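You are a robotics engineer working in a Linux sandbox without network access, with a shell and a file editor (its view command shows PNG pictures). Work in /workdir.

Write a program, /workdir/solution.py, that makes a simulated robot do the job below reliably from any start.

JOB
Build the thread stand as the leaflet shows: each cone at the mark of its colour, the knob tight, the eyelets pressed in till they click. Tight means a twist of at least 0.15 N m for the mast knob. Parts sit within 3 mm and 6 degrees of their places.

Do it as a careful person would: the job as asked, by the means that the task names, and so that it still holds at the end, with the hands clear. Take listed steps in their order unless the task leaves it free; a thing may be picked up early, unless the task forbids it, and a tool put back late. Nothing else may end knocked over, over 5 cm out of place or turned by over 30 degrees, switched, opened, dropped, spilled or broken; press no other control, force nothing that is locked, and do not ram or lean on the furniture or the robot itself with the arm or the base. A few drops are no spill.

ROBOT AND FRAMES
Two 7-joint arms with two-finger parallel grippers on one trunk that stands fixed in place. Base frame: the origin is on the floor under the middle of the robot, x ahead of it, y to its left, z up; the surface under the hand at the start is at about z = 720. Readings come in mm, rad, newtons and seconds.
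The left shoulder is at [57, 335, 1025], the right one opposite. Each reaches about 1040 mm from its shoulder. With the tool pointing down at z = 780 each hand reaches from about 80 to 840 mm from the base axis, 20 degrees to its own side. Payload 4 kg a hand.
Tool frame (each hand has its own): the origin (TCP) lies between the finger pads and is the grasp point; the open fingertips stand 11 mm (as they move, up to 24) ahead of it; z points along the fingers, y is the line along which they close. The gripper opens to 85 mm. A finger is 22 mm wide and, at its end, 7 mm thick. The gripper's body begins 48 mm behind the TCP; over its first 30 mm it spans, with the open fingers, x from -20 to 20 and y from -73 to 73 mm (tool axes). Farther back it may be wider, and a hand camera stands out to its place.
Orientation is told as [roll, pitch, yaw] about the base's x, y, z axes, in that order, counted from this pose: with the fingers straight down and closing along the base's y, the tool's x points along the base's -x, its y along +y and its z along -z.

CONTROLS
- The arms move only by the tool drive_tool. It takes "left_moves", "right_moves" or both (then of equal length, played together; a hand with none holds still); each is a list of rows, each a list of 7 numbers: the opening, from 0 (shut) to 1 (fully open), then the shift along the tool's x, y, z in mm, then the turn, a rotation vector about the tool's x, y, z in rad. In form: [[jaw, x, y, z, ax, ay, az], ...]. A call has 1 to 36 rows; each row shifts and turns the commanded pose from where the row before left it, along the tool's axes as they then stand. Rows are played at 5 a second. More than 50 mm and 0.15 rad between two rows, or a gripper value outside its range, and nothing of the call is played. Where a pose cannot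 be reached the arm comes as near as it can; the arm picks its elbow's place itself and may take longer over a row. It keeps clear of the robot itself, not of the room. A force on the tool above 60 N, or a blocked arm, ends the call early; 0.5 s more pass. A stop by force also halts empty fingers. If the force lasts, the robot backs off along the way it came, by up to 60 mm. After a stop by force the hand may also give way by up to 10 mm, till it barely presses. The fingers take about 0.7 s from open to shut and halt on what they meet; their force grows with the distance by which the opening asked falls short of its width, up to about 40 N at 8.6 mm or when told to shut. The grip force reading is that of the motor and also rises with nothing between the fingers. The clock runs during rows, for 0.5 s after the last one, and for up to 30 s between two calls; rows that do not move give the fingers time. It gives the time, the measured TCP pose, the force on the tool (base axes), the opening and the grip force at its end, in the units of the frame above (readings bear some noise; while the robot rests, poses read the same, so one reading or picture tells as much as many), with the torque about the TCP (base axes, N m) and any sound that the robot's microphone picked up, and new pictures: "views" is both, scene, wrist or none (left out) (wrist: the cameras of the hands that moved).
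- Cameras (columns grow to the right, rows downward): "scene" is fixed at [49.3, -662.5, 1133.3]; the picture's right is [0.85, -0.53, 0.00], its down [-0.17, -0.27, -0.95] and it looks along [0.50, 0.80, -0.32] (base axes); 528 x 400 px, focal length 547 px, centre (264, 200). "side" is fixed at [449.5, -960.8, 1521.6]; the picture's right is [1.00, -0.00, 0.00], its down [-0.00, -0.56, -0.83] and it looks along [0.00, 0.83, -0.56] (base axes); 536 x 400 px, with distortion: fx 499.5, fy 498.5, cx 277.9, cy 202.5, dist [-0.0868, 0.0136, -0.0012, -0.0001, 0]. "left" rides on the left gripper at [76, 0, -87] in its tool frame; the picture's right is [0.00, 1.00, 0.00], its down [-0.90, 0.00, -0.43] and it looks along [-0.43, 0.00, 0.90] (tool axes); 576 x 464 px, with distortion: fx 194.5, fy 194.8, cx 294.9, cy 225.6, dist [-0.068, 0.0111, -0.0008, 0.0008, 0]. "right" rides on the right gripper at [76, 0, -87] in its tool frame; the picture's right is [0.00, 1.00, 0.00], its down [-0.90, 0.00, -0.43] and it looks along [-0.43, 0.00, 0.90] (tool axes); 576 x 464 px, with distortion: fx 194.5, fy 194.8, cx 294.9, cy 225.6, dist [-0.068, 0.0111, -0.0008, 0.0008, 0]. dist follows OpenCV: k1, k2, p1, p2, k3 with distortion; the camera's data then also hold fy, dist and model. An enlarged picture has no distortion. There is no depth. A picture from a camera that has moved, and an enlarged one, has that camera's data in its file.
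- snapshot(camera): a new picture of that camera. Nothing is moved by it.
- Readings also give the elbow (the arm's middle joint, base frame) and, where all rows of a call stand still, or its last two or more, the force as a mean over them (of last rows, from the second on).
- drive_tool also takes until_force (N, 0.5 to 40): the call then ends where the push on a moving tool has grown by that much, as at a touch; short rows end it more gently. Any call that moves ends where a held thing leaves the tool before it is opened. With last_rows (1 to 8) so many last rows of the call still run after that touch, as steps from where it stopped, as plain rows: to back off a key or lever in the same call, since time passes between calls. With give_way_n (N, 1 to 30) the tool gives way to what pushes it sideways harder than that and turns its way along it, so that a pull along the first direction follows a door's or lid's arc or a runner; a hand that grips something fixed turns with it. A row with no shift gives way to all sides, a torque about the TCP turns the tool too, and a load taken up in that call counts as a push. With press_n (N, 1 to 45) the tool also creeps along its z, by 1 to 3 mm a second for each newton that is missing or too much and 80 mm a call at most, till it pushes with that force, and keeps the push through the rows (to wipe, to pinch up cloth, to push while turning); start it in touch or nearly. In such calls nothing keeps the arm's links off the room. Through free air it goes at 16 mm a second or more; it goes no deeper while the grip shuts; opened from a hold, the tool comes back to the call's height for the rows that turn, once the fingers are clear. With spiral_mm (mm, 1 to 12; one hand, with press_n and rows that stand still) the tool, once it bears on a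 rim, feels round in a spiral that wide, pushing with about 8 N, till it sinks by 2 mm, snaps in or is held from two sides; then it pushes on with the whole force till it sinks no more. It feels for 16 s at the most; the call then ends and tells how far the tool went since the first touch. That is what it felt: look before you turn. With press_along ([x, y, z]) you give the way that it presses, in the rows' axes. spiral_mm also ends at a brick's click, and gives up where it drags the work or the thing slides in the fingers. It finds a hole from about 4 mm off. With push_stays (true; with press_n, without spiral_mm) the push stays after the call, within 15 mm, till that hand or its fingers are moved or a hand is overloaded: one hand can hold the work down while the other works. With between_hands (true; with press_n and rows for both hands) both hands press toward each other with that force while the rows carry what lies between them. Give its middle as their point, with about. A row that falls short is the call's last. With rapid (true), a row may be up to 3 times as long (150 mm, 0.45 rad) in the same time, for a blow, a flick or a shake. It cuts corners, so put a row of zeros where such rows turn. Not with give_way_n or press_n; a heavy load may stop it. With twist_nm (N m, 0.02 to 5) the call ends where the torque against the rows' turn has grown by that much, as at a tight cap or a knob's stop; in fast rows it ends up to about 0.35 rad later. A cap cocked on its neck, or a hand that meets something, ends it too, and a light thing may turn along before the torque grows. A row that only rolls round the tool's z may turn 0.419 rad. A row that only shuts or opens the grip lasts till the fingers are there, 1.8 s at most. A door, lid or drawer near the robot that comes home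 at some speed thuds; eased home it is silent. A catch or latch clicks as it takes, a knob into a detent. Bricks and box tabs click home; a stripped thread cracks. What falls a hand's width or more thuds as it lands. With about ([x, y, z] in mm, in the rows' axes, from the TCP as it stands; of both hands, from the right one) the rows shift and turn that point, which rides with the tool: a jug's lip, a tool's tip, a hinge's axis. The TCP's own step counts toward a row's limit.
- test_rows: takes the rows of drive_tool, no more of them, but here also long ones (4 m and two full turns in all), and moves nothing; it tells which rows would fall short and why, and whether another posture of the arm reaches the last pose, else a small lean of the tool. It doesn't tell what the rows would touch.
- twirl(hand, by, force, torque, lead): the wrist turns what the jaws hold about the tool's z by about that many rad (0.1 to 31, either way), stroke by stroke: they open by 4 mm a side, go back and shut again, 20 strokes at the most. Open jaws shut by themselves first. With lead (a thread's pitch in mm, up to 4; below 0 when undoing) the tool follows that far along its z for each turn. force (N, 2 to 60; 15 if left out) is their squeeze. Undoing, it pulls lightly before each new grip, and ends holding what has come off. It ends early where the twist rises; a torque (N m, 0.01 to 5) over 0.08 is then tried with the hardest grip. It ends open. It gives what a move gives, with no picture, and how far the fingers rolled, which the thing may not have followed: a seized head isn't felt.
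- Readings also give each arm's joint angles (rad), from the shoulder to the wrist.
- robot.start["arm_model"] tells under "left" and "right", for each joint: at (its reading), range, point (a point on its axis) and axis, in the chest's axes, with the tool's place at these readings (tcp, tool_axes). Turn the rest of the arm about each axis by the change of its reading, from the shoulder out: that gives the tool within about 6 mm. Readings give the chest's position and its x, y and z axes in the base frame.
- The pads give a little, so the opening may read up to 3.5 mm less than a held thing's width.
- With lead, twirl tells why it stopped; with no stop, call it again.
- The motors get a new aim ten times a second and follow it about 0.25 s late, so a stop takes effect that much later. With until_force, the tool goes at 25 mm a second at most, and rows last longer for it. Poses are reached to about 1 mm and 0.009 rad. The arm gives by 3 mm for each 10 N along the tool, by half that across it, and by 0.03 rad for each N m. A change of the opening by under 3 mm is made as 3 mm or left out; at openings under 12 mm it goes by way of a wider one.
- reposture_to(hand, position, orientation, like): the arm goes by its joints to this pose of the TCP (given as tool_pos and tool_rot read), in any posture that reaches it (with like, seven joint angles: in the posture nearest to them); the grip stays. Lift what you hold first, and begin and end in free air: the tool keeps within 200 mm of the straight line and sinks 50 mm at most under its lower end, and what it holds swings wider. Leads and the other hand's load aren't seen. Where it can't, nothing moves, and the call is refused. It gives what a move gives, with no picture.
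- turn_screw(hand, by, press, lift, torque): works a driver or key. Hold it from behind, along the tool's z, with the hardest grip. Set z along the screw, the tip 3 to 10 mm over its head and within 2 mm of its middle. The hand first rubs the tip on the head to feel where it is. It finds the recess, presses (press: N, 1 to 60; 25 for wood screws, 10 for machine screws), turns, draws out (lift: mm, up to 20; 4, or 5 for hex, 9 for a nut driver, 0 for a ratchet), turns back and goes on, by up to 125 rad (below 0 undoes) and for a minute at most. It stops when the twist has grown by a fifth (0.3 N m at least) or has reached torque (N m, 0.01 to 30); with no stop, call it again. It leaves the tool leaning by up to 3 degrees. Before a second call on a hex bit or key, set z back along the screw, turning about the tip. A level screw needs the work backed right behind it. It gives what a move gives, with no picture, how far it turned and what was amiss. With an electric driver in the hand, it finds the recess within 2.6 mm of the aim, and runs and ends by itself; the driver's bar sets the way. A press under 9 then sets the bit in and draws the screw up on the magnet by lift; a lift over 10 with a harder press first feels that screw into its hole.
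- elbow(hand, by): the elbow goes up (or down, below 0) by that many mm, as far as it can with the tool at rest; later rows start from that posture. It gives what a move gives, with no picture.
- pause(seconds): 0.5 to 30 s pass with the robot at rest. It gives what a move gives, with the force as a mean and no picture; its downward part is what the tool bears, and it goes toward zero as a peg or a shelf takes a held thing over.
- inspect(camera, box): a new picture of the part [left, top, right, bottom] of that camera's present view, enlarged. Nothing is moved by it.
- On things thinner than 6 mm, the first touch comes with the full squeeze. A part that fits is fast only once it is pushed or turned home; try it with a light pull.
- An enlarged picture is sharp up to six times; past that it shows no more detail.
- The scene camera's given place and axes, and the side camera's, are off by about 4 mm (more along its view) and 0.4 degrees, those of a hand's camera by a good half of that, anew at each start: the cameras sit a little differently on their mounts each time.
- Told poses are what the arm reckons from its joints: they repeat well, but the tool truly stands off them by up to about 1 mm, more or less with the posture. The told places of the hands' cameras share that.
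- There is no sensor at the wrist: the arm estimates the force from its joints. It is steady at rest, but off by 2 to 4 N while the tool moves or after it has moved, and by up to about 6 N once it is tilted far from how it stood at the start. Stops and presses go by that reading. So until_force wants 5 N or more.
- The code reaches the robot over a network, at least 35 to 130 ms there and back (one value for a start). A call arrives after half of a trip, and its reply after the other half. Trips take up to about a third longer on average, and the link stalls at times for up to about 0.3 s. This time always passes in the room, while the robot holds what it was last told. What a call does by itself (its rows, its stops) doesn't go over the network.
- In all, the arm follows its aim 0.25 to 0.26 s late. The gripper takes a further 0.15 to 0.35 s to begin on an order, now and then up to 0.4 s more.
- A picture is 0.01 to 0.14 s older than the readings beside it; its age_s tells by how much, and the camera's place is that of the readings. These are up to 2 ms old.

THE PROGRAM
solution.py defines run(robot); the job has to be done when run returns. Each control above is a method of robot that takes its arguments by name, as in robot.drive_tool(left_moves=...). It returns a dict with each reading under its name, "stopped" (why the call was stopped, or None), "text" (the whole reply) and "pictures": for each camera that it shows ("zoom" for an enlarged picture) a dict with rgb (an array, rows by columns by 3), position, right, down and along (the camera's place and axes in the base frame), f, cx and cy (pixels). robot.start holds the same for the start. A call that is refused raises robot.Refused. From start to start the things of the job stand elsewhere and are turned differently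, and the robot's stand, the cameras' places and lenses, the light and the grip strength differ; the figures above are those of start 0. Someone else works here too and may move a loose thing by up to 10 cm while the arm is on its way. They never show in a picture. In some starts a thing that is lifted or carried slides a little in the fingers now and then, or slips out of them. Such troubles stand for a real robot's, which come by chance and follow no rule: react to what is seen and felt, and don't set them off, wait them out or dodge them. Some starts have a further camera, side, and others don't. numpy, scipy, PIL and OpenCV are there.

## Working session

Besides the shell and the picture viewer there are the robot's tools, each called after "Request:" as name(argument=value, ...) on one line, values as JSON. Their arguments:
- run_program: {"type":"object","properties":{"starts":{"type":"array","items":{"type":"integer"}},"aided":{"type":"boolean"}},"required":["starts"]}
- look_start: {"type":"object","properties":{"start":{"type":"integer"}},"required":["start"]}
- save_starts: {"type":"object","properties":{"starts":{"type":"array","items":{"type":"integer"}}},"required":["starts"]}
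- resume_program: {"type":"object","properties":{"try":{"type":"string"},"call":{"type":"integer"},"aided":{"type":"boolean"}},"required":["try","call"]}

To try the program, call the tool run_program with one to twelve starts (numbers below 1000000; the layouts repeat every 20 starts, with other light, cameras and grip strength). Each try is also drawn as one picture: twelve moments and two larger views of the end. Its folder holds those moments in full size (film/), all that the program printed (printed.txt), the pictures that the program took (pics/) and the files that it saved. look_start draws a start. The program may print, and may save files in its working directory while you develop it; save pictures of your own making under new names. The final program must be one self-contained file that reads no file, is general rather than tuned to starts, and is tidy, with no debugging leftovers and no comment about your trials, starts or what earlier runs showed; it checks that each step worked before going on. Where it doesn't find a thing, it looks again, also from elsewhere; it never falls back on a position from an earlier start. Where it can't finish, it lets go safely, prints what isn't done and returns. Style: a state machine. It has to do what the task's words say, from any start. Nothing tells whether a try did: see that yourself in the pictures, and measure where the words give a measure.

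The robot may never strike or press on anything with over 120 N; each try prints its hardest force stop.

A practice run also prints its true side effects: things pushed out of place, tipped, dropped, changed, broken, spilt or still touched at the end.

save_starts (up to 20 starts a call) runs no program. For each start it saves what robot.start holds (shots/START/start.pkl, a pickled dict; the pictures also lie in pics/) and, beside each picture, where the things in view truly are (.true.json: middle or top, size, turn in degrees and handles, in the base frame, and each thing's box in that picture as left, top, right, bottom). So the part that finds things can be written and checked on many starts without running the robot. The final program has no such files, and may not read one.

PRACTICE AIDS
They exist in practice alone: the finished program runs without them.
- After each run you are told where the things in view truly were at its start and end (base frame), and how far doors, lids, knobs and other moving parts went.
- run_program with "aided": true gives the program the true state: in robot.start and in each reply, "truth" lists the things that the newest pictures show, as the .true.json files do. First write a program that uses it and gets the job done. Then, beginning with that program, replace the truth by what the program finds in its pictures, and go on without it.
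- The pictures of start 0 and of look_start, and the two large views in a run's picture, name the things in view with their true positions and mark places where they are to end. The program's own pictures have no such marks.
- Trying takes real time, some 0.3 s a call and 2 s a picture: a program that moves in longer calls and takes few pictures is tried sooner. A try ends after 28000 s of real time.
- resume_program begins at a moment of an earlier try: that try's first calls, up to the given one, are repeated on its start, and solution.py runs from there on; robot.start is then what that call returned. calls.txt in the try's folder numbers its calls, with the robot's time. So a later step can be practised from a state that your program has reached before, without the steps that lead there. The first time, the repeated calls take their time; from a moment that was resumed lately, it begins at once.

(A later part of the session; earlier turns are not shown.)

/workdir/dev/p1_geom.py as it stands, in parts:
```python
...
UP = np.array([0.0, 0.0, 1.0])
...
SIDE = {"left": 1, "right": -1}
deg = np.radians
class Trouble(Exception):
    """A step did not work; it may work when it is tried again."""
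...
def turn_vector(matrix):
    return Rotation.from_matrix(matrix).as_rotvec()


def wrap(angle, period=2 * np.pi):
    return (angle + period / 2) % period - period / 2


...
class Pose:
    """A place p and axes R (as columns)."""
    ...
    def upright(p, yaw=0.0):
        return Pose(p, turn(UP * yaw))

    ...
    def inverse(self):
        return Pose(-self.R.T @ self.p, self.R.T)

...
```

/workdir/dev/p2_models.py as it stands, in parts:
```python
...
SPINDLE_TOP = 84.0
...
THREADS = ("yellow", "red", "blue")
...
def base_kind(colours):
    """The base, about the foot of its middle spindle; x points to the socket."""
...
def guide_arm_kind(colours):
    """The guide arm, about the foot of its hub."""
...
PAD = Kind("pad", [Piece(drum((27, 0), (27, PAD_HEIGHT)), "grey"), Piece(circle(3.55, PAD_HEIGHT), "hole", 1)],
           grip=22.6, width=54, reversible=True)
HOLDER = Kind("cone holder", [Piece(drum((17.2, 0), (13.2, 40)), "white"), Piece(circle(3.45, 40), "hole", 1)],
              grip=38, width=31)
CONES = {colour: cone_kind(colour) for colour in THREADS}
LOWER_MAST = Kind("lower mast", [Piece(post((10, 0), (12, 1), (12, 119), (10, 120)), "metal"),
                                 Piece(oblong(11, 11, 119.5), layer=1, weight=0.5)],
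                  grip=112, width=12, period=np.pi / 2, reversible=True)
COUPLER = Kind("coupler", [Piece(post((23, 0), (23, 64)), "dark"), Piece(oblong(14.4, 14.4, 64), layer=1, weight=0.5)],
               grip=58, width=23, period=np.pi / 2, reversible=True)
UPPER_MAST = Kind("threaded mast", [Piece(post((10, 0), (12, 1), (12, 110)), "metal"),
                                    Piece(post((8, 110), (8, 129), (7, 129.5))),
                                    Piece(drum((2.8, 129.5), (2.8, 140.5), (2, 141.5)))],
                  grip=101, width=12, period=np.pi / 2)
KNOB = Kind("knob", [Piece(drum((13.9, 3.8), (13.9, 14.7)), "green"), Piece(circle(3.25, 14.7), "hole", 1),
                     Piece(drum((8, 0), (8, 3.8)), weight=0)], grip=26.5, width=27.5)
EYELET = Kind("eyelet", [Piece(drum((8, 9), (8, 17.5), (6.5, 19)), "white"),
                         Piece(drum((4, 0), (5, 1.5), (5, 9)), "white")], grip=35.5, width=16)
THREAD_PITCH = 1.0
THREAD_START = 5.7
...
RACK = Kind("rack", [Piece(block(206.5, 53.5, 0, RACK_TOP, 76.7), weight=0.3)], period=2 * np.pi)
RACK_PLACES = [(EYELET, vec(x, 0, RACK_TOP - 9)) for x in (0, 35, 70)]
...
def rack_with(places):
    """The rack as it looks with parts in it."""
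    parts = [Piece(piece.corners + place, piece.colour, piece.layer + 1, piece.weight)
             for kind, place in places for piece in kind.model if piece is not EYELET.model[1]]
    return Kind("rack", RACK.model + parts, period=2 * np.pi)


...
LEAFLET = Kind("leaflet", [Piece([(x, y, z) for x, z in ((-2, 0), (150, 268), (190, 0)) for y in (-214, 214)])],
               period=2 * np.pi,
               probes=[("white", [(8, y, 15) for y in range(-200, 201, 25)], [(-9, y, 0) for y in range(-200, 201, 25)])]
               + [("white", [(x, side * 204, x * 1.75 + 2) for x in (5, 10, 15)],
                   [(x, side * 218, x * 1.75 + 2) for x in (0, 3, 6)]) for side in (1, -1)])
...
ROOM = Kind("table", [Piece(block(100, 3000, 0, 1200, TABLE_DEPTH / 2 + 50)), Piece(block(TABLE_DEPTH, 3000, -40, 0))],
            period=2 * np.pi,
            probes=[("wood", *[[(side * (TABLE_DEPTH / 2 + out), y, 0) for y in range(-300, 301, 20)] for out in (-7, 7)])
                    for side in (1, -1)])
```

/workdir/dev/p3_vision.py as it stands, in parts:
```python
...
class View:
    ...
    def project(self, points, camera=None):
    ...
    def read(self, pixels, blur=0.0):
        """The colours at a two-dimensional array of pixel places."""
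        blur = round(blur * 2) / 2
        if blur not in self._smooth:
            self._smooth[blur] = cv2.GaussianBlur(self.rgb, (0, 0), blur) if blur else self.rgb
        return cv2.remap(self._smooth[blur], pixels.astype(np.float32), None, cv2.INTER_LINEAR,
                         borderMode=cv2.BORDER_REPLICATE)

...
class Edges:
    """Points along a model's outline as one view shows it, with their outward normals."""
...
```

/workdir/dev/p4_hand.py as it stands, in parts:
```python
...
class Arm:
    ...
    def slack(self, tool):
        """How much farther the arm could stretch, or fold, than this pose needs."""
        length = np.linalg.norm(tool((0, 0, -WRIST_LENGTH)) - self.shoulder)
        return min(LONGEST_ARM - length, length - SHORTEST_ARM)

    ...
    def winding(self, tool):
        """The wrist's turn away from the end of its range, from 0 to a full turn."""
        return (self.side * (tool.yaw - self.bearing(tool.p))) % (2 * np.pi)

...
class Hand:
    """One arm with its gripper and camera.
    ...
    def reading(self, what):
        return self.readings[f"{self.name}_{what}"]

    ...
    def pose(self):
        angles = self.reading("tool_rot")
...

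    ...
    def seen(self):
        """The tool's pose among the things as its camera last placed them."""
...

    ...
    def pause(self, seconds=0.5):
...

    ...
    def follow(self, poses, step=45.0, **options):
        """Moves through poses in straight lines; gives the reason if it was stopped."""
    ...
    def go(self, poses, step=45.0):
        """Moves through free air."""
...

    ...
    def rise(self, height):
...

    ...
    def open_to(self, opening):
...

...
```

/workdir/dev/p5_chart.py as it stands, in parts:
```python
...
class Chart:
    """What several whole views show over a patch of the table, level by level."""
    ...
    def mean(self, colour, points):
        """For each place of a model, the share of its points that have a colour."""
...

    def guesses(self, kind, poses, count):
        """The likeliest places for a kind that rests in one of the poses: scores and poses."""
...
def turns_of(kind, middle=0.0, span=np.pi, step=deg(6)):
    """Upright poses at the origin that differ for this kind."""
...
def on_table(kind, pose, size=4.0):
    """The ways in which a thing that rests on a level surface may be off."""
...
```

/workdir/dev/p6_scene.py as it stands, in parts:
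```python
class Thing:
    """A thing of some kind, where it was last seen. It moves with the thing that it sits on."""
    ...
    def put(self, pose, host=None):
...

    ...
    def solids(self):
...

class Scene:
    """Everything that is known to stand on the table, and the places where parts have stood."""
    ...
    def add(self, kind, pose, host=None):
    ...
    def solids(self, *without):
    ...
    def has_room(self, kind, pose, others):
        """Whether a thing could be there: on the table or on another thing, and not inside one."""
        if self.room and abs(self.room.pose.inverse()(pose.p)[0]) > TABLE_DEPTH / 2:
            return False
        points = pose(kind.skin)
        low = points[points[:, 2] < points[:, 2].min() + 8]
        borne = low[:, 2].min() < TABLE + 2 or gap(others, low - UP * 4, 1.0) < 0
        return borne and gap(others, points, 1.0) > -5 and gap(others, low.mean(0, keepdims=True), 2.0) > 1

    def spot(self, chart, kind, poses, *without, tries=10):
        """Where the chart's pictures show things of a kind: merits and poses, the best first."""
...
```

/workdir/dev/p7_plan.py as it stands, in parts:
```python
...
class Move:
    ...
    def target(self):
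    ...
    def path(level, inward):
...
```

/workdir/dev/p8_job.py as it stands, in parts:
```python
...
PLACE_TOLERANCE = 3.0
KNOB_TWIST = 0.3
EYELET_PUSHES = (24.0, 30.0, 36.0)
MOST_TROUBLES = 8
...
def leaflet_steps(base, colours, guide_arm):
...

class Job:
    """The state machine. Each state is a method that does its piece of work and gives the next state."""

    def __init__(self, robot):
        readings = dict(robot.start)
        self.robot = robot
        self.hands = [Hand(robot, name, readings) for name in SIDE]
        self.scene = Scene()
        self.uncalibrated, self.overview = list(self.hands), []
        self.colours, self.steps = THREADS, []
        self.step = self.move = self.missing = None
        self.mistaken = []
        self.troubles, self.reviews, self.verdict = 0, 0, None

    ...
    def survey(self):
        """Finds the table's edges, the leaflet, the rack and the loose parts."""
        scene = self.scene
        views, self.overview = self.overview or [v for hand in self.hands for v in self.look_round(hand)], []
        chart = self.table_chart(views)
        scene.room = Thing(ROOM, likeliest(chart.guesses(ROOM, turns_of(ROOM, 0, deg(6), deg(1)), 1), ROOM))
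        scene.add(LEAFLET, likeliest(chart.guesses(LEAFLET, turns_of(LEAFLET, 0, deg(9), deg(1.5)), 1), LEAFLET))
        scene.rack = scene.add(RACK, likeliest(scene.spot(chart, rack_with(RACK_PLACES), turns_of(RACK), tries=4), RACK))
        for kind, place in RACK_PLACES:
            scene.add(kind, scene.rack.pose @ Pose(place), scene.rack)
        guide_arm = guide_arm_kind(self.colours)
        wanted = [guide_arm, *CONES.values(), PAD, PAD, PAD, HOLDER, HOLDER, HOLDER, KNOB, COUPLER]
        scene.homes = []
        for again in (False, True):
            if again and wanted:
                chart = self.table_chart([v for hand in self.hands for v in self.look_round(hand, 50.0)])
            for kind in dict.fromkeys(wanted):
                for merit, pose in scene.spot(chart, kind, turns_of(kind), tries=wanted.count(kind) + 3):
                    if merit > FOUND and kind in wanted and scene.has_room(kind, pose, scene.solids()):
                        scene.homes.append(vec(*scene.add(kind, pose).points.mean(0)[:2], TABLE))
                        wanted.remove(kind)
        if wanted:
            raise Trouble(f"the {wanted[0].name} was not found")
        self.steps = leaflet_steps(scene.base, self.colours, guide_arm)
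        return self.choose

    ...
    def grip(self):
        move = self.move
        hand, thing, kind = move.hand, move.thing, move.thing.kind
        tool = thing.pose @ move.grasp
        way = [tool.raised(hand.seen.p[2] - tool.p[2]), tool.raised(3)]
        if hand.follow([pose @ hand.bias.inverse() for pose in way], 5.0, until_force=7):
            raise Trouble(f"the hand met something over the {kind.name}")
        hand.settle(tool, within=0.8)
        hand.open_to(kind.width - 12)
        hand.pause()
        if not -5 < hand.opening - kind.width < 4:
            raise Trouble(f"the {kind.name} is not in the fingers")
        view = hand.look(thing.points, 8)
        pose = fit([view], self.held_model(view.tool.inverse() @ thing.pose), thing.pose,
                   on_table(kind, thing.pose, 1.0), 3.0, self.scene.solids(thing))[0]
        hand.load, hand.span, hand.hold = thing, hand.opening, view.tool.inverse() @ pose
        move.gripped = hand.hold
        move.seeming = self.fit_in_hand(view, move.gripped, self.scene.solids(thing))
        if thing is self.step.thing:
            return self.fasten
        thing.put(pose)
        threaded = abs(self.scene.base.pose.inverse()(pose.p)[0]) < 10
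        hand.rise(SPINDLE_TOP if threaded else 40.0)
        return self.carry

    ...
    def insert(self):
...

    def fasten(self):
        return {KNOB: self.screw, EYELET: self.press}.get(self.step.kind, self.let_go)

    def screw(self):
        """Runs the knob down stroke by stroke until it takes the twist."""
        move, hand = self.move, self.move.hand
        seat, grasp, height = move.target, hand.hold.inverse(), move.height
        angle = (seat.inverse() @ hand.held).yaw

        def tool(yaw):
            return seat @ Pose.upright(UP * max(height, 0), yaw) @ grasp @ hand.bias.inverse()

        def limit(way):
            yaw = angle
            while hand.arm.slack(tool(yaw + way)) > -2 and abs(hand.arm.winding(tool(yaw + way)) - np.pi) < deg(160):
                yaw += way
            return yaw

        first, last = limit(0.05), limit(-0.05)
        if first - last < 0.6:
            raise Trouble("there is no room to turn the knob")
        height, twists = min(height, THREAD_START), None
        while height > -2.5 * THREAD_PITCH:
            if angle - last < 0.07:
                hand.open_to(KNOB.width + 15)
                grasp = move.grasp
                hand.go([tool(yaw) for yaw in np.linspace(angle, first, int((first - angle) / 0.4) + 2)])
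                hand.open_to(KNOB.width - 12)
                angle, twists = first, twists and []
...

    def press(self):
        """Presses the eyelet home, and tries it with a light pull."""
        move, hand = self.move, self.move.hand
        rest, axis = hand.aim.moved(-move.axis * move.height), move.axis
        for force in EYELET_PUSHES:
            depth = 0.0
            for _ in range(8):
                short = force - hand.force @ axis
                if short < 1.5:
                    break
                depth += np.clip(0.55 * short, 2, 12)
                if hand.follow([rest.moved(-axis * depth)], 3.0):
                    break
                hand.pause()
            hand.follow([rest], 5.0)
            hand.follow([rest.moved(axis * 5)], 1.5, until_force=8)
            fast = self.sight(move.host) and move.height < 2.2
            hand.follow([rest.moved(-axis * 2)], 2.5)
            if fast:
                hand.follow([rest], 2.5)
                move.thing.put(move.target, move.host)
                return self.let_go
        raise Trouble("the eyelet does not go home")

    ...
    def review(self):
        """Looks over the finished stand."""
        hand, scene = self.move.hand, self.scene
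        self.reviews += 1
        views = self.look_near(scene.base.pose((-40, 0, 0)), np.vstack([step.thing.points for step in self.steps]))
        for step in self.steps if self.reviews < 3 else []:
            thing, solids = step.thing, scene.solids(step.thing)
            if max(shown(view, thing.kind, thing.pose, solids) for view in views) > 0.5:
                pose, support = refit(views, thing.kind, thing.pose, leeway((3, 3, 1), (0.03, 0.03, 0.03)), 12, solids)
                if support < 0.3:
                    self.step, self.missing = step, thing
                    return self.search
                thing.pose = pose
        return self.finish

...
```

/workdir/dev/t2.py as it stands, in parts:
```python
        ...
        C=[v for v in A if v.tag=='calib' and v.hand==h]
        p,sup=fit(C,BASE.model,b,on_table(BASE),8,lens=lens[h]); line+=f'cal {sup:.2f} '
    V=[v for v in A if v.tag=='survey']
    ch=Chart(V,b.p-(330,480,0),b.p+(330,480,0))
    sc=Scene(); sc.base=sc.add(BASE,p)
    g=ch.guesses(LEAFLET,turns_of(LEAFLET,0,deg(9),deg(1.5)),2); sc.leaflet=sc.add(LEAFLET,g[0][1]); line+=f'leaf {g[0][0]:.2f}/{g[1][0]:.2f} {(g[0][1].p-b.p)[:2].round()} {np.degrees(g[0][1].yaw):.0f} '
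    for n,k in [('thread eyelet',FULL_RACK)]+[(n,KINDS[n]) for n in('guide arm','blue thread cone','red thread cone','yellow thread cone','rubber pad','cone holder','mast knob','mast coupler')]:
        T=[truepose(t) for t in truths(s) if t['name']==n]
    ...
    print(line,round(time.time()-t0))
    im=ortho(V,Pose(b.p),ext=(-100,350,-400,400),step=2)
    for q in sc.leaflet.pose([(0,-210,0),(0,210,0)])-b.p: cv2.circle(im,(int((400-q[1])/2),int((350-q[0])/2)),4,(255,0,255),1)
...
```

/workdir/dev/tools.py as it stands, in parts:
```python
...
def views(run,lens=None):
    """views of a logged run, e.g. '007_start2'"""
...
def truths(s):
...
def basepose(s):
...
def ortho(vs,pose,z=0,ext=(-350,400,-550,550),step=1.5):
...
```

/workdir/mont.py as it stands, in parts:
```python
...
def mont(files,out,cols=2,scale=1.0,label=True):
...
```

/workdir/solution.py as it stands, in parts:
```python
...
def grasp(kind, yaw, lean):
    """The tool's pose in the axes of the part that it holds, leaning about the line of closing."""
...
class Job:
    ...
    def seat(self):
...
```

```bash
cd /workdir/dev; python3 - <<'E'
import re
s=open('p8_job.py').read()
a=s.index('    def fasten(self):'); b=s.index('    def press(self):')
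s=s[:a]+'''    def fasten(self):
        if self.step.kind is KNOB:
            self.screwing = Screwing(self.move)
            return self.run_down
        return self.press if self.step.kind is EYELET else self.let_go

    def run_down(self):
        """Turns the knob by one stroke of the wrist, or till it meets the guide arm."""
        screwing = self.screwing
        screwing.make_room()
        if screwing.turn_to(screwing.last, 0.4 if screwing.height > 1.6 * THREAD_PITCH else 0.11, twist_nm=0.25):
            return self.tighten
        return self.run_down

    def tighten(self):
        """Turns the knob on in small steps till the twist on the resting hand is enough."""
        screwing, move, twists = self.screwing, self.move, []
        while len(twists) < 15 or np.mean(twists[-6:]) > 0.12:
            screwing.make_room()
            screwing.turn_to(screwing.angle - 0.06, 0.1)
            move.hand.pause()
            twists.append(move.hand.torque @ move.axis)
            if len(twists) >= 3 and np.mean(twists[-3:]) >= KNOB_TWIST:
                move.thing.put(move.target, move.host)
                return self.let_go
        return self.run_down

'''+s[b:]
s=s.replace("        self.step = self.move = self.missing = None\n","        self.step = self.move = self.screwing = self.missing = None\n")
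s=s.replace('''        threaded = abs(self.scene.base.pose.inverse()(pose.p)[0]) < 10
        hand.rise(SPINDLE_TOP if threaded else 40.0)
''','''        hand.rise(SPINDLE_TOP)
''')
s=s.replace("        hand, scene = self.move.hand, self.scene\n        self.reviews += 1","        scene = self.scene\n        self.reviews += 1")
s=s.replace("KNOB_TWIST = 0.3\n","KNOB_TWIST = 0.32\n")
s=s.replace('''class Job:
''','''class Screwing:
    """The hand on the knob: its angle about the screw, between first and last, and the knob's height."""

    def __init__(self, move):
        hand = self.hand = move.hand
        self.seat = hand.pose @ hand.seen.inverse() @ move.target
        self.grasp, self.regrasp = hand.hold.inverse(), move.grasp
        self.angle = (move.target.inverse() @ hand.held).yaw
        self.height = min(move.height, THREAD_START)
        self.first, self.last = self.limit(0.05), self.limit(-0.05)
        if self.first - self.last < 0.6:
            raise Trouble("there is no room to turn the knob")

    def tool(self, angle):
        return self.seat @ Pose.upright(UP * max(self.height, 0), angle) @ self.grasp

    def limit(self, step):
        arm, angle = self.hand.arm, self.angle
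        while True:
            tool = self.tool(angle + step)
            if arm.slack(tool) < -2 or np.sign(step) * arm.side * (arm.winding(tool) - np.pi) > deg(160):
                return angle
            angle += step

    def make_room(self):
        """At the end of a stroke, opens the fingers, turns back and grips again."""
        if self.height < -2.5 * THREAD_PITCH:
            raise Trouble("the knob does not get tight")
        if self.angle - self.last < 0.07:
            self.hand.open_to(KNOB.width + 15)
            self.grasp = self.regrasp
            angles = np.linspace(self.angle, self.first, int((self.first - self.angle) / 0.4) + 2)
            self.hand.go([self.tool(angle) for angle in angles])
            self.hand.open_to(KNOB.width - 12)
            self.angle = self.first
            if not -5 < self.hand.opening - KNOB.width < 4:
                raise Trouble("the knob is not in the fingers")

    def turn_to(self, end, step, **options):
        """Turns clockwise and follows the thread down; gives the reason if it was stopped."""
        start, height, poses = self.angle, self.height, []
        for angle in np.linspace(start, end, int((start - end) / step) + 2)[1:]:
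            self.height = height - (start - angle) * THREAD_PITCH / (2 * np.pi)
            poses.append(self.tool(angle))
        stopped = self.hand.follow(poses, **options)
        reached = (self.seat.inverse() @ self.hand.aim @ self.grasp.inverse()).yaw
        self.angle = (start + end) / 2 + wrap(reached - (start + end) / 2)
        self.height = height - (start - self.angle) * THREAD_PITCH / (2 * np.pi)
        return stopped


class Job:
''',1)
open('p8_job.py','w').write(s)
E
cat > build.sh <<'E'
#!/bin/bash
cd /workdir/dev
cat p1_geom.py p2_pieces.py p2_models.py p3_vision.py p4_hand.py p5_chart.py p6_scene.py p7_plan.py p8_job.py > /workdir/solution.py
if [ "$1" != final ]; then
  [ -n "$1" ] && cat "$@" >> /workdir/solution.py
  cat dbg.py >> /workdir/solution.py
fi
python3 -c "import ast;ast.parse(open('/workdir/solution.py').read())"; python3 -m pyflakes /workdir/solution.py 2>/dev/null | head
E
cat > dbg.py <<'E'


import pickle,traceback,time,re
np.set_printoptions(suppress=True,linewidth=200,precision=2)
STATES='wake find_base calibrate survey choose approach grip carry line_up insert try_again fasten run_down tighten press let_go check recover search review finish report'.split()+globals().get('MORE_STATES',[])
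LOG=[]; TAG=['']; TXT=[]; JOB=[None]; CALLS=[0]; TRUE={}; TROUBLES=[]; T0=time.time()
def say(*a):
    j=JOB[0]; TXT.append(f"[{CALLS[0]} {j.hands[0].readings['time_s'] if j else 0:.0f}s] "+' '.join(str(x) for x in a))
def ps(p): return f"{p.p} yaw {np.degrees(p.yaw):.1f} tilt {np.degrees(p.tilt):.1f}"
_view=Hand.view
def _v(self,picture):
    p=dict(picture); p['rgb']=cv2.imencode('.jpg',p['rgb'],[cv2.IMWRITE_JPEG_QUALITY,96,cv2.IMWRITE_JPEG_SAMPLING_FACTOR,cv2.IMWRITE_JPEG_SAMPLING_FACTOR_444])[1].tobytes()
    LOG.append(dict(tag=TAG[0],hand=self.name,pic=p,mount=(self.lens.mount.p,self.lens.mount.R),err=(self.lens.error.p,self.lens.error.R),width=self.opening,tool=(self.pose.p,self.pose.R),t=self.readings.get('time_s'),call=CALLS[0],fits=[]))
    v=_view(self,picture); v.index=len(LOG)-1; return v
Hand.view=_v
_fit=fit
def fit(views,model,pose,ways,reach=3.0,solids=(),lens=None):
    p,s=_fit(views,model,pose,ways,reach,solids,lens)
    if len(views)<2 or lens or TAG[0].startswith('review'):
        n=0
        for v in views:
            e=Edges(v,model,p,solids); n+=len(e.points)
            LOG[v.index]['fits'].append(dict(px=v.project(p(e.points)),start=(pose.p,pose.R),pose=(p.p,p.R),support=s,ways=ways,reach=reach))
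        say(f"  fit v{[v.index for v in views]} sup {s:.2f} n {n} moved {p.p-pose.p} {np.degrees(turn_vector(p.R@pose.R.T)).round(1)}")
    return p,s
_spot=Scene.spot
def _sp(self,chart,kind,poses,*a,**k):
    r=_spot(self,chart,kind,poses,*a,**k)
    if kind.name!='base' or r and r[0][0]>.5: say('  spot',kind.name,[f"{m:.2f}@{p.p.round()}t{np.degrees(p.tilt):.0f}" for m,p in r[:4]])
    return r
Scene.spot=_sp
_note=Hand.note
def _n(self,reply):
    if reply['stopped']: say('  STOP',reply['stopped'][:110],'F',reply[self.name+'_force'],'at',reply[self.name+'_tool_pos'])
    for m in re.findall(r'(?im)^.*(?:sound|click|thud|crack|fell short|falls short).*$',reply['text']): say('  HEARD',m[:200])
    return _note(self,reply)
Hand.note=_n
_settle=Hand.settle; _pause=Hand.pause
def _s(self,tool,point=(0,0,0),within=.5):
    E=[]
    def rec():
        c=self.seen.inverse()@tool; E.append(f"{(tool(point)-self.seen(point)).round(1)}{np.linalg.norm(turn_vector(c.R))*1000:.0f}")
    def p(seconds=.5): _pause(self,seconds); rec()
    self.pause=p
    try: _settle(self,tool,point,within)
    finally: del self.pause; E and say('  settle',len(E),E[-1])
def _p(self,seconds=.5):
    _pause(self,seconds)
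    if TAG[0].split(':')[0] in('tighten','press'):
        m=JOB[0].move; say('  F',self.force,'T',self.torque,f"h {m.height:.1f} w {self.opening:.1f}")
Hand.settle=_s; Hand.pause=_p
_after=Job.after_trouble
def _a(self,t):
    say('TROUBLE',type(t).__name__,str(t)[:200]); TROUBLES.append(f"{CALLS[0]}:{TAG[0]}:{str(t)[:34]}"); return _after(self,t)
Job.after_trouble=_a
SAVED={}; SAVE_AT=('choose','search','review','approach')
def kinds_by_name(job):
    K={k.name:k for k in [PAD,HOLDER,*CONES.values(),LOWER_MAST,COUPLER,UPPER_MAST,KNOB,EYELET,RACK,LEAFLET]}
    K['base']=base_kind(job.colours); K['guide arm']=guide_arm_kind(job.colours); return K
def pr(p): return (p.p.tolist(),p.R.tolist())
def dump(job,name):
    sc=job.scene; T=sc.things; ix=lambda t: T.index(t) if t in T else None
    return dict(call=CALLS[0],state='choose' if name=='approach' else name,colours=job.colours,things=[(t.kind.name,pr(t.seat),ix(t.host)) for t in T],base=ix(sc.base),rack=ix(sc.rack),
      room=pr(sc.room.pose),steps=[ix(s.thing) for s in job.steps],done=[s.done for s in job.steps],homes=[h.tolist() for h in sc.homes],missing=ix(job.missing),
      step=job.steps.index(job.step) if job.step else None,
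      hands={h.name:dict(mount=pr(h.lens.mount),err=pr(h.lens.error),aim=pr(h.aim),jaw=h.jaw) for h in job.hands},
      start={k:job.robot.start[k] for k in ('arm_model','chest position','chest axes')})
def restore(job,S):
    sc=job.scene; job.colours=S['colours']; K=kinds_by_name(job); job.uncalibrated=[]
    for n,p,h in S['things']: sc.add(K[n],Pose(*p))
    for t,(n,p,h) in zip(sc.things,S['things']): t.host=None if h is None else sc.things[h]
    sc.base,sc.rack,sc.room=sc.things[S['base']],sc.things[S['rack']],Thing(ROOM,Pose(*S['room']))
    job.steps=leaflet_steps(sc.base,job.colours,K['guide arm'])
    for s,i,d in zip(job.steps,S['steps'],S.get('done') or [i is not None for i in S['steps']]): s.thing=None if i is None else sc.things[i]; s.done=d
    sc.homes=[np.array(h) for h in S.get('homes',[])]
    job.missing=None if S.get('missing') is None else sc.things[S['missing']]; job.step=None if S['step'] is None else job.steps[S['step']]
    for h in job.hands:
        d=S['hands'][h.name]; h.lens.mount=Pose(*d['mount']); h.lens.error=Pose(*d['err']); h.jaw=d['jaw']
        if d['aim']: h.aim=Pose(*d['aim'])
    return getattr(job,globals().get('RESUME_STATE') or S['state'])
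RESUME=globals().get('RESUME')
if RESUME: CALLS[0]=RESUME['call']; Job.wake=lambda self: restore(self,RESUME)
def truth(r):
    T=r.get('truth') if isinstance(r,dict) else None
    if isinstance(T,dict): T=T.get('things')
    for t in T or []:
        key=(t['name'],*t['centre'],t.get('tilt'))
        old=TRUE.setdefault(t['name'],[])
        if not any(np.linalg.norm(np.subtract(t['centre'],c))<2.5 for c in old):
            old.append(t['centre'])
            if JOB[0] and JOB[0].steps: say('  TRUE',t['name'],t['centre'],'tilt',t.get('tilt'),'yaw',t.get('yaw'),t.get('foot_top_z'))
class Counted:
    def __init__(s,r): s.r=r; s.start={**(RESUME['start'] if RESUME else {}),**r.start}; s.Refused=r.Refused; truth(r.start)
    def __getattr__(s,n):
        f=getattr(s.r,n)
        def g(**k):
            CALLS[0]+=1; r=f(**k); truth(r); return r
        return g
def flush():
    pickle.dump(SAVED,open('saved.pkl','wb')); open('log.txt','w').write('\n'.join(TXT)+'\n')
def _wrap(name):
    f=getattr(Job,name)
    def g(self,*a,**k):
        JOB[0]=self; TAG[0]=name+(':'+self.step.kind.name if self.step else '')
        extra=''; m=self.move
        if name in('carry','insert','let_go','fasten','try_again'):
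            h=m.hand; extra=f"w {h.opening:.1f} F {h.force} hold {h.hold.p}"
            if name in('let_go','fasten','try_again'): extra+=' inseat '+ps(m.target.inverse()@h.held)
        if name in('run_down','tighten'): extra=f"angle {self.screwing.angle:.2f} in {self.screwing.first:.2f}..{self.screwing.last:.2f} h {self.screwing.height:.2f} T {m.hand.torque} F {m.hand.force} j7 {m.hand.reading('joint angles')[6]}"
        if name=='approach': extra=f"{m.hand.name} {ps(m.thing.pose@m.grasp)} -> {ps(m.target@m.grasp)}"
        if name=='choose' and m is not None: extra='local '+ps(m.thing.seat)
        say(TAG[0],extra)
        if name in SAVE_AT and CALLS[0] not in SAVED: SAVED[CALLS[0]]=dump(self,name)
        t=time.process_time()
        try: return f(self,*a,**k)
        finally:
            if time.process_time()-t>6: say(f'  cpu {time.process_time()-t:.0f}')
    g.__name__=name; setattr(Job,name,g)
for _k in STATES:
    if hasattr(Job,_k): _wrap(_k)
_run=run
def run(robot):
    try: _run(Counted(robot))
    except BaseException as e:
        say(traceback.format_exc()); print('EXC',repr(e)[:200],TAG[0])
    finally:
        print(f'{time.time()-T0:.0f}s real',TROUBLES[:6],len(TROUBLES))
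        pickle.dump(LOG,open('log.pkl','wb')); flush()
E
./build.sh; python3 -m pyflakes --version; python3 - <<'E'
import re
s=open('/workdir/dev/t2.py').read()
s=s.replace('on_table(BASE)','on_table(BASE,b)').replace('FULL_RACK','rack_with(RACK_PLACES)').replace("b.p-(330,480,0),b.p+(330,480,0)","b.p-(380,480,0),b.p+(380,480,0)")
s=s[:s.index('    im=ortho')]
open('/workdir/dev/t2.py','w').write(s)
E
(python3 t2.py 0 1 2 3 4 5 6 7 8 9 > /tmp/a.txt 2>&1 &  python3 t2.py 10 11 12 13 14 15 16 17 18 19 > /tmp/b.txt 2>&1; wait); cat /tmp/a.txt /tmp/b.txt
```

```text
0 cal 0.84 cal 0.89 leaf 0.91/0.70 [109.  36.] -1 rack!!!:.34/.31 guide :.83/.19 blue c!!!:.00/.00 red co!!!:.00/.00 yellow!!!:.00/.00 pad:.97/.36 cone h:.81/.09 knob:.95/.00 couple:.79/.30  9
1 cal 0.86 cal 0.84 leaf 0.90/0.72 [109.  48.] -3 rack:.62/.28 guide :.78/.28 blue c!!!:.00/.00 red co!!!:.00/.00 yellow!!!:.00/.00 pad:.95/.41 cone h:.76/.32 knob:.94/.00 couple:.78/.42  8
2 cal 0.07 cal 0.07 leaf 0.90/0.77 [112.  -6.] -0 rack:.68/.45 guide :.78/.26 blue c!!!:.00/.00 red co!!!:.00/.00 yellow!!!:.00/.00 pad:.99/.23 cone h:.70/.44 knob:.87/.00 couple:.74/.39  9
3 cal 0.87 cal 0.81 leaf 0.97/0.73 [106.   0.] -0 rack:.60/.27 guide :.76/.26 blue c!!!:.00/.00 red co!!!:.00/.00 yellow!!!:.00/.00 pad:.98/.14 cone h:.76/.36 knob:.90/.00 couple:.75/.41  9
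4 cal 0.84 cal 0.87 leaf 0.92/0.71 [106.  30.] 2 rack:.66/.28 guide :.79/.25 blue c!!!:.00/.00 red co!!!:.00/.00 yellow!!!:.00/.00 pad:.89/.38 cone h:.78/.37 knob:.93/.00 couple:.78/.41  7
5 cal 0.82 cal 0.86 leaf 0.93/0.79 [100. -57.] 2 rack:.64/.46 guide :.80/.26 blue c!!!:.00/.00 red co!!!:.00/.00 yellow!!!:.00/.00 pad:.97/.34 cone h:.78/.41 knob:.94/.00 couple:.91/.41  10
6 cal 0.89 cal 0.89 leaf 0.96/0.83 [133.   0.] 2 rack:.63/.30 guide :.79/.26 blue c!!!:.00/.00 red co!!!:.00/.00 yellow!!!:.00/.00 pad:.95/.33 cone h:.80/.26 knob:.96/.00 couple:.75/.42  7
7 cal 0.89 cal 0.93 leaf 0.92/0.80 [127.  -0.] -0 rack:.67/.50 guide :.77/.26 blue c!!!:.00/.00 red co!!!:.00/.00 yellow!!!:.00/.00 pad:.95/.23 cone h:.75/.15 knob:.97/.00 couple:.76/.41  10
8 cal 0.88 cal 0.86 leaf 0.91/0.75 [103.  -3.] -1 rack:.59/.29 guide :.76/.23 blue c!!!:.00/.00 red co!!!:.00/.00 yellow!!!:.00/.00 pad:.97/.29 cone h:.84/.30 knob:.96/.00 couple:.83/.36  10
9 cal 0.84 cal 0.91 leaf 0.95/0.71 [103.   3.] -3 rack!!!:.35/.33 guide :.76/.29 blue c!!!:.00/.00 red co!!!:.00/.00 yellow!!!:.00/.00 pad:.92/.00 cone h:.79/.15 knob:.81/.00 couple:.88/.47  10
10 cal 0.84 cal 0.90 leaf 0.91/0.84 [124.   0.] -0 rack:.66/.31 guide :.76/.26 blue c!!!:.00/.00 red co!!!:.00/.00 yellow!!!:.00/.00 pad:.96/.24 cone h:.76/.39 knob:.94/.00 couple:.77/.48  9
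11 cal 0.89 cal 0.91 leaf 0.90/0.71 [133. -27.] -1 rack:.66/.25 guide :.80/.27 blue c!!!:.00/.00 red co!!!:.00/.00 yellow!!!:.00/.00 pad:.95/.25 cone h:.71/.37 knob:.95/.00 couple:.80/.44  9
12 cal 0.89 cal 0.90 leaf 0.96/0.84 [118.   0.] -1 rack:.66/.45 guide :.84/.26 blue c!!!:.00/.00 red co!!!:.00/.00 yellow!!!:.00/.00 pad:.95/.21 cone h:.79/.38 knob:.94/.00 couple:.73/.40  8
13 cal 0.86 cal 0.84 leaf 0.95/0.83 [115. -21.] -1 rack:.63/.46 guide :.80/.26 blue c!!!:.00/.00 red co!!!:.00/.00 yellow!!!:.00/.00 pad:.92/.19 cone h:.78/.35 knob:.93/.00 couple:.83/.42  8
14 cal 0.84 cal 0.91 leaf 0.88/0.74 [112.   6.] -1 rack!!!:.29/.26 guide :.73/.25 blue c!!!:.00/.00 red co!!!:.00/.00 yellow!!!:.00/.00 pad:.91/.16 cone h:.69/.20 knob:.93/.00 couple:.67/.35  10
15 cal 0.86 cal 0.84 leaf 0.89/0.76 [103.  15.] -0 rack:.64/.48 guide :.78/.27 blue c!!!:.00/.00 red co!!!:.00/.00 yellow!!!:.00/.00 pad:.97/.31 cone h:.67/.29 knob:.89/.00 couple:.76/.47  8
16 cal 0.86 cal 0.85 leaf 0.95/0.72 [142.  75.] -1 rack:.66/.37 guide :.84/.26 blue c!!!:.00/.00 red co!!!:.00/.00 yellow!!!:.00/.00 pad:.96/.34 cone h:.80/.30 knob:.91/.00 couple:.83/.38  9
17 cal 0.89 cal 0.89 leaf 0.94/0.73 [124.   9.] -3 rack:.65/.33 guide :.78/.24 blue c!!!:.00/.00 red co!!!:.00/.00 yellow!!!:.00/.00 pad:.98/.20 cone h:.78/.44 knob:.94/.00 couple:.74/.37  9
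18 cal 0.89 cal 0.88 leaf 0.91/0.79 [109.   3.] -0 rack!!!:.51/.34 guide :.81/.26 blue c!!!:.00/.00 red co!!!:.00/.00 yellow!!!:.00/.00 pad:.96/.33 cone h!!!:.33/.22 knob:.96/.00 couple:.80/.38  10
19 cal 0.86 cal 0.87 leaf 0.95/0.72 [115.  -3.] -0 rack:.64/.48 guide :.79/.28 blue c!!!:.00/.00 red co!!!:.00/.00 yellow!!!:.00/.00 pad:.91/.26 cone h:.74/.39 knob:.94/.00 couple:.77/.38  10
python3.13: No module named pyflakes
```

```bash
cd /workdir/dev; sed -i 's/borne = low\[:, 2\].min() < TABLE + 2 or/borne = low[:, 2].min() < TABLE + 3 or/' p6_scene.py
cat > t5.py <<'E'
from tools import *
exec(open('p5_chart.py').read()); exec(open('p6_scene.py').read())
BASE=base_kind(THREADS)
for s in map(int,sys.argv[1:]):
    lens={}; A=views(f'00[678]_start{s}',lens); b=basepose(s)
    for h in SIDE:
        C=[v for v in A if v.tag=='calib' and v.hand==h]
        p,sup=fit(C,BASE.model,b,on_table(BASE,b),8,lens=lens[h])
    V=[v for v in A if v.tag=='survey']
    ch=Chart(V,b.p-(380,480,0),b.p+(380,480,0))
    sc=Scene(); sc.base=sc.add(BASE,p)
    print(s,[(t['name'],t['centre'],t['yaw']) for t in truths(s) if t['name'] in('thread eyelet','cone holder')])
    k=rack_with(RACK_PLACES); k2=rack_with(RACK_PLACES)
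    for pc in k2.model:
        if pc.colour=='metal': pc.colour=None
    for kk in (k,k2):
        G=ch.guesses(kk,turns_of(kk),4)
        print('  ',[(round(m,2),p.p.round().tolist(),round(np.degrees(p.yaw)),sc.has_room(kk,p,sc.solids())) for m,p in G])
        print('     ',[(round(m,2),p.p.round().tolist(),round(np.degrees(p.yaw))) for m,p in sc.spot(ch,kk,turns_of(kk),tries=4)][:2])
    print('  H',[(round(m,2),p.p.round().tolist()) for m,p in sc.spot(ch,HOLDER,turns_of(HOLDER),tries=6)])
    cv2.imwrite(f'/tmp/l{s}.png',ortho(V,Pose(b.p),ext=(-330,300,-450,450),step=1.5))
E
python3 t5.py 0 9 14 18 | sed 's/np.True_/T/g;s/np.False_/F/g'; python3 -c "
import sys;sys.path.insert(0,'/workdir');import cv2
from mont import mont
mont([cv2.imread(f'/tmp/l{s}.png') for s in (0,9,14,18)],'/tmp/m.png',2,1)"
```

```text
0 [('cone holder', [356.0, -166.0, 740.0], -139.0), ('cone holder', [252.0, 234.0, 740.0], 179.0), ('cone holder', [697.0, -138.0, 740.0], -81.0), ('thread eyelet', [365.0, -82.0, 752.0], -94.0)]
   [(0.59, [607.0, 580.0, 720.0], 0, True), (0.58, [649.0, 580.0, 720.0], 0, True), (0.57, [853.0, 580.0, 720.0], -180, True), (0.56, [784.0, 580.0, 720.0], -180, True)]
      [(0.34, [764.0, 567.0, 720.0], 178), (0.31, [596.0, 605.0, 720.0], 4)]
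   [(0.86, [436.0, -86.0, 720.0], 174, True), (0.86, [367.0, -80.0, 720.0], -6, True), (0.59, [331.0, -77.0, 720.0], -6, True), (0.59, [400.0, -86.0, 720.0], 174, True)]
      [(0.81, [366.0, -82.0, 720.0], -4), (0.6, [435.0, -87.0, 720.0], 176)]
  H [(0.83, [357.0, -166.0, 720.0]), (0.83, [252.0, 235.0, 720.0]), (0.81, [699.0, -139.0, 720.0]), (0.09, [124.0, 579.0, 720.0]), (0.0, [834.0, 561.0, 720.0]), (0.0, [847.0, -355.0, 720.0])]
9 [('cone holder', [544.0, -266.0, 740.0], 88.0), ('cone holder', [315.0, -17.0, 740.0], 172.0), ('cone holder', [397.0, -239.0, 740.0], -84.0), ('thread eyelet', [412.0, -110.0, 752.0], -90.0)]
   [(0.64, [169.0, 60.0, 720.0], -90, True), (0.64, [169.0, -411.0, 720.0], 90, True), (0.64, [169.0, 42.0, 720.0], -90, True), (0.63, [169.0, 9.0, 720.0], -90, True)]
      [(0.35, [196.0, 37.0, 720.0], -86), (0.33, [168.0, -436.0, 720.0], 94)]
   [(0.82, [409.0, -111.0, 720.0], 0, True), (0.81, [481.0, -111.0, 720.0], -180, True), (0.68, [169.0, 36.0, 720.0], -90, True), (0.68, [169.0, 69.0, 720.0], -90, True)]
      [(0.79, [410.0, -109.0, 720.0], 0), (0.54, [479.0, -109.0, 720.0], -180)]
  H [(0.86, [543.0, -265.0, 720.0]), (0.83, [314.0, -17.0, 720.0]), (0.79, [395.0, -238.0, 720.0]), (0.15, [187.0, 530.0, 720.0]), (0.05, [898.0, -417.0, 720.0]), (0.02, [922.0, 512.0, 720.0])]
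14 [('cone holder', [256.0, -94.0, 740.0], 34.0), ('cone holder', [292.0, -255.0, 740.0], 64.0), ('cone holder', [573.0, -286.0, 740.0], -13.0), ('thread eyelet', [358.0, -205.0, 752.0], -88.0)]
   [(0.52, [861.0, 486.0, 720.0], -180, True), (0.52, [600.0, 486.0, 720.0], 0, True), (0.51, [618.0, 486.0, 720.0], 0, True), (0.51, [663.0, 486.0, 720.0], 0, True)]
      [(0.29, [579.0, 504.0, 720.0], 0), (0.26, [599.0, 508.0, 720.0], -2)]
   [(0.78, [360.0, -204.0, 720.0], 0, True), (0.77, [429.0, -204.0, 720.0], -180, True), (0.56, [753.0, 66.0, 720.0], 96, True), (0.53, [738.0, 135.0, 720.0], -78, True)]
      [(0.72, [360.0, -206.0, 720.0], 3), (0.55, [430.0, -202.0, 720.0], -177)]
  H [(0.81, [576.0, -285.0, 720.0]), (0.74, [294.0, -256.0, 720.0]), (0.69, [257.0, -94.0, 720.0]), (0.2, [126.0, -464.0, 720.0]), (0.19, [118.0, 487.0, 720.0]), (0.0, [853.0, 480.0, 720.0])]
18 [('cone holder', [391.0, -290.0, 740.0], -77.0), ('cone holder', [650.0, -314.0, 740.0], 81.0), ('cone holder', [328.0, -134.0, 740.0], -161.0), ('thread eyelet', [406.0, -167.0, 752.0], -109.0)]
   [(0.65, [162.0, 332.0, 720.0], 90, True), (0.62, [162.0, -454.0, 720.0], 90, True), (0.61, [162.0, -277.0, 720.0], -90, True), (0.61, [474.0, -190.0, 720.0], 162, True)]
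      [(0.51, [472.0, -190.0, 720.0], 162), (0.34, [166.0, -454.0, 720.0], 93)]
   [(0.86, [474.0, -190.0, 720.0], 162, True), (0.86, [405.0, -169.0, 720.0], -18, True), (0.66, [165.0, 401.0, 720.0], -90, True), (0.66, [165.0, -385.0, 720.0], -90, True)]
      [(0.8, [406.0, -167.0, 720.0], -19), (0.61, [472.0, -190.0, 720.0], 162)]
  H [(0.87, [650.0, -314.0, 720.0]), (0.77, [329.0, -133.0, 720.0]), (0.77, [392.0, -290.0, 720.0]), (0.33, [715.0, 498.0, 720.0]), (0.22, [167.0, 476.0, 720.0]), (0.11, [891.0, 497.0, 720.0])]
```

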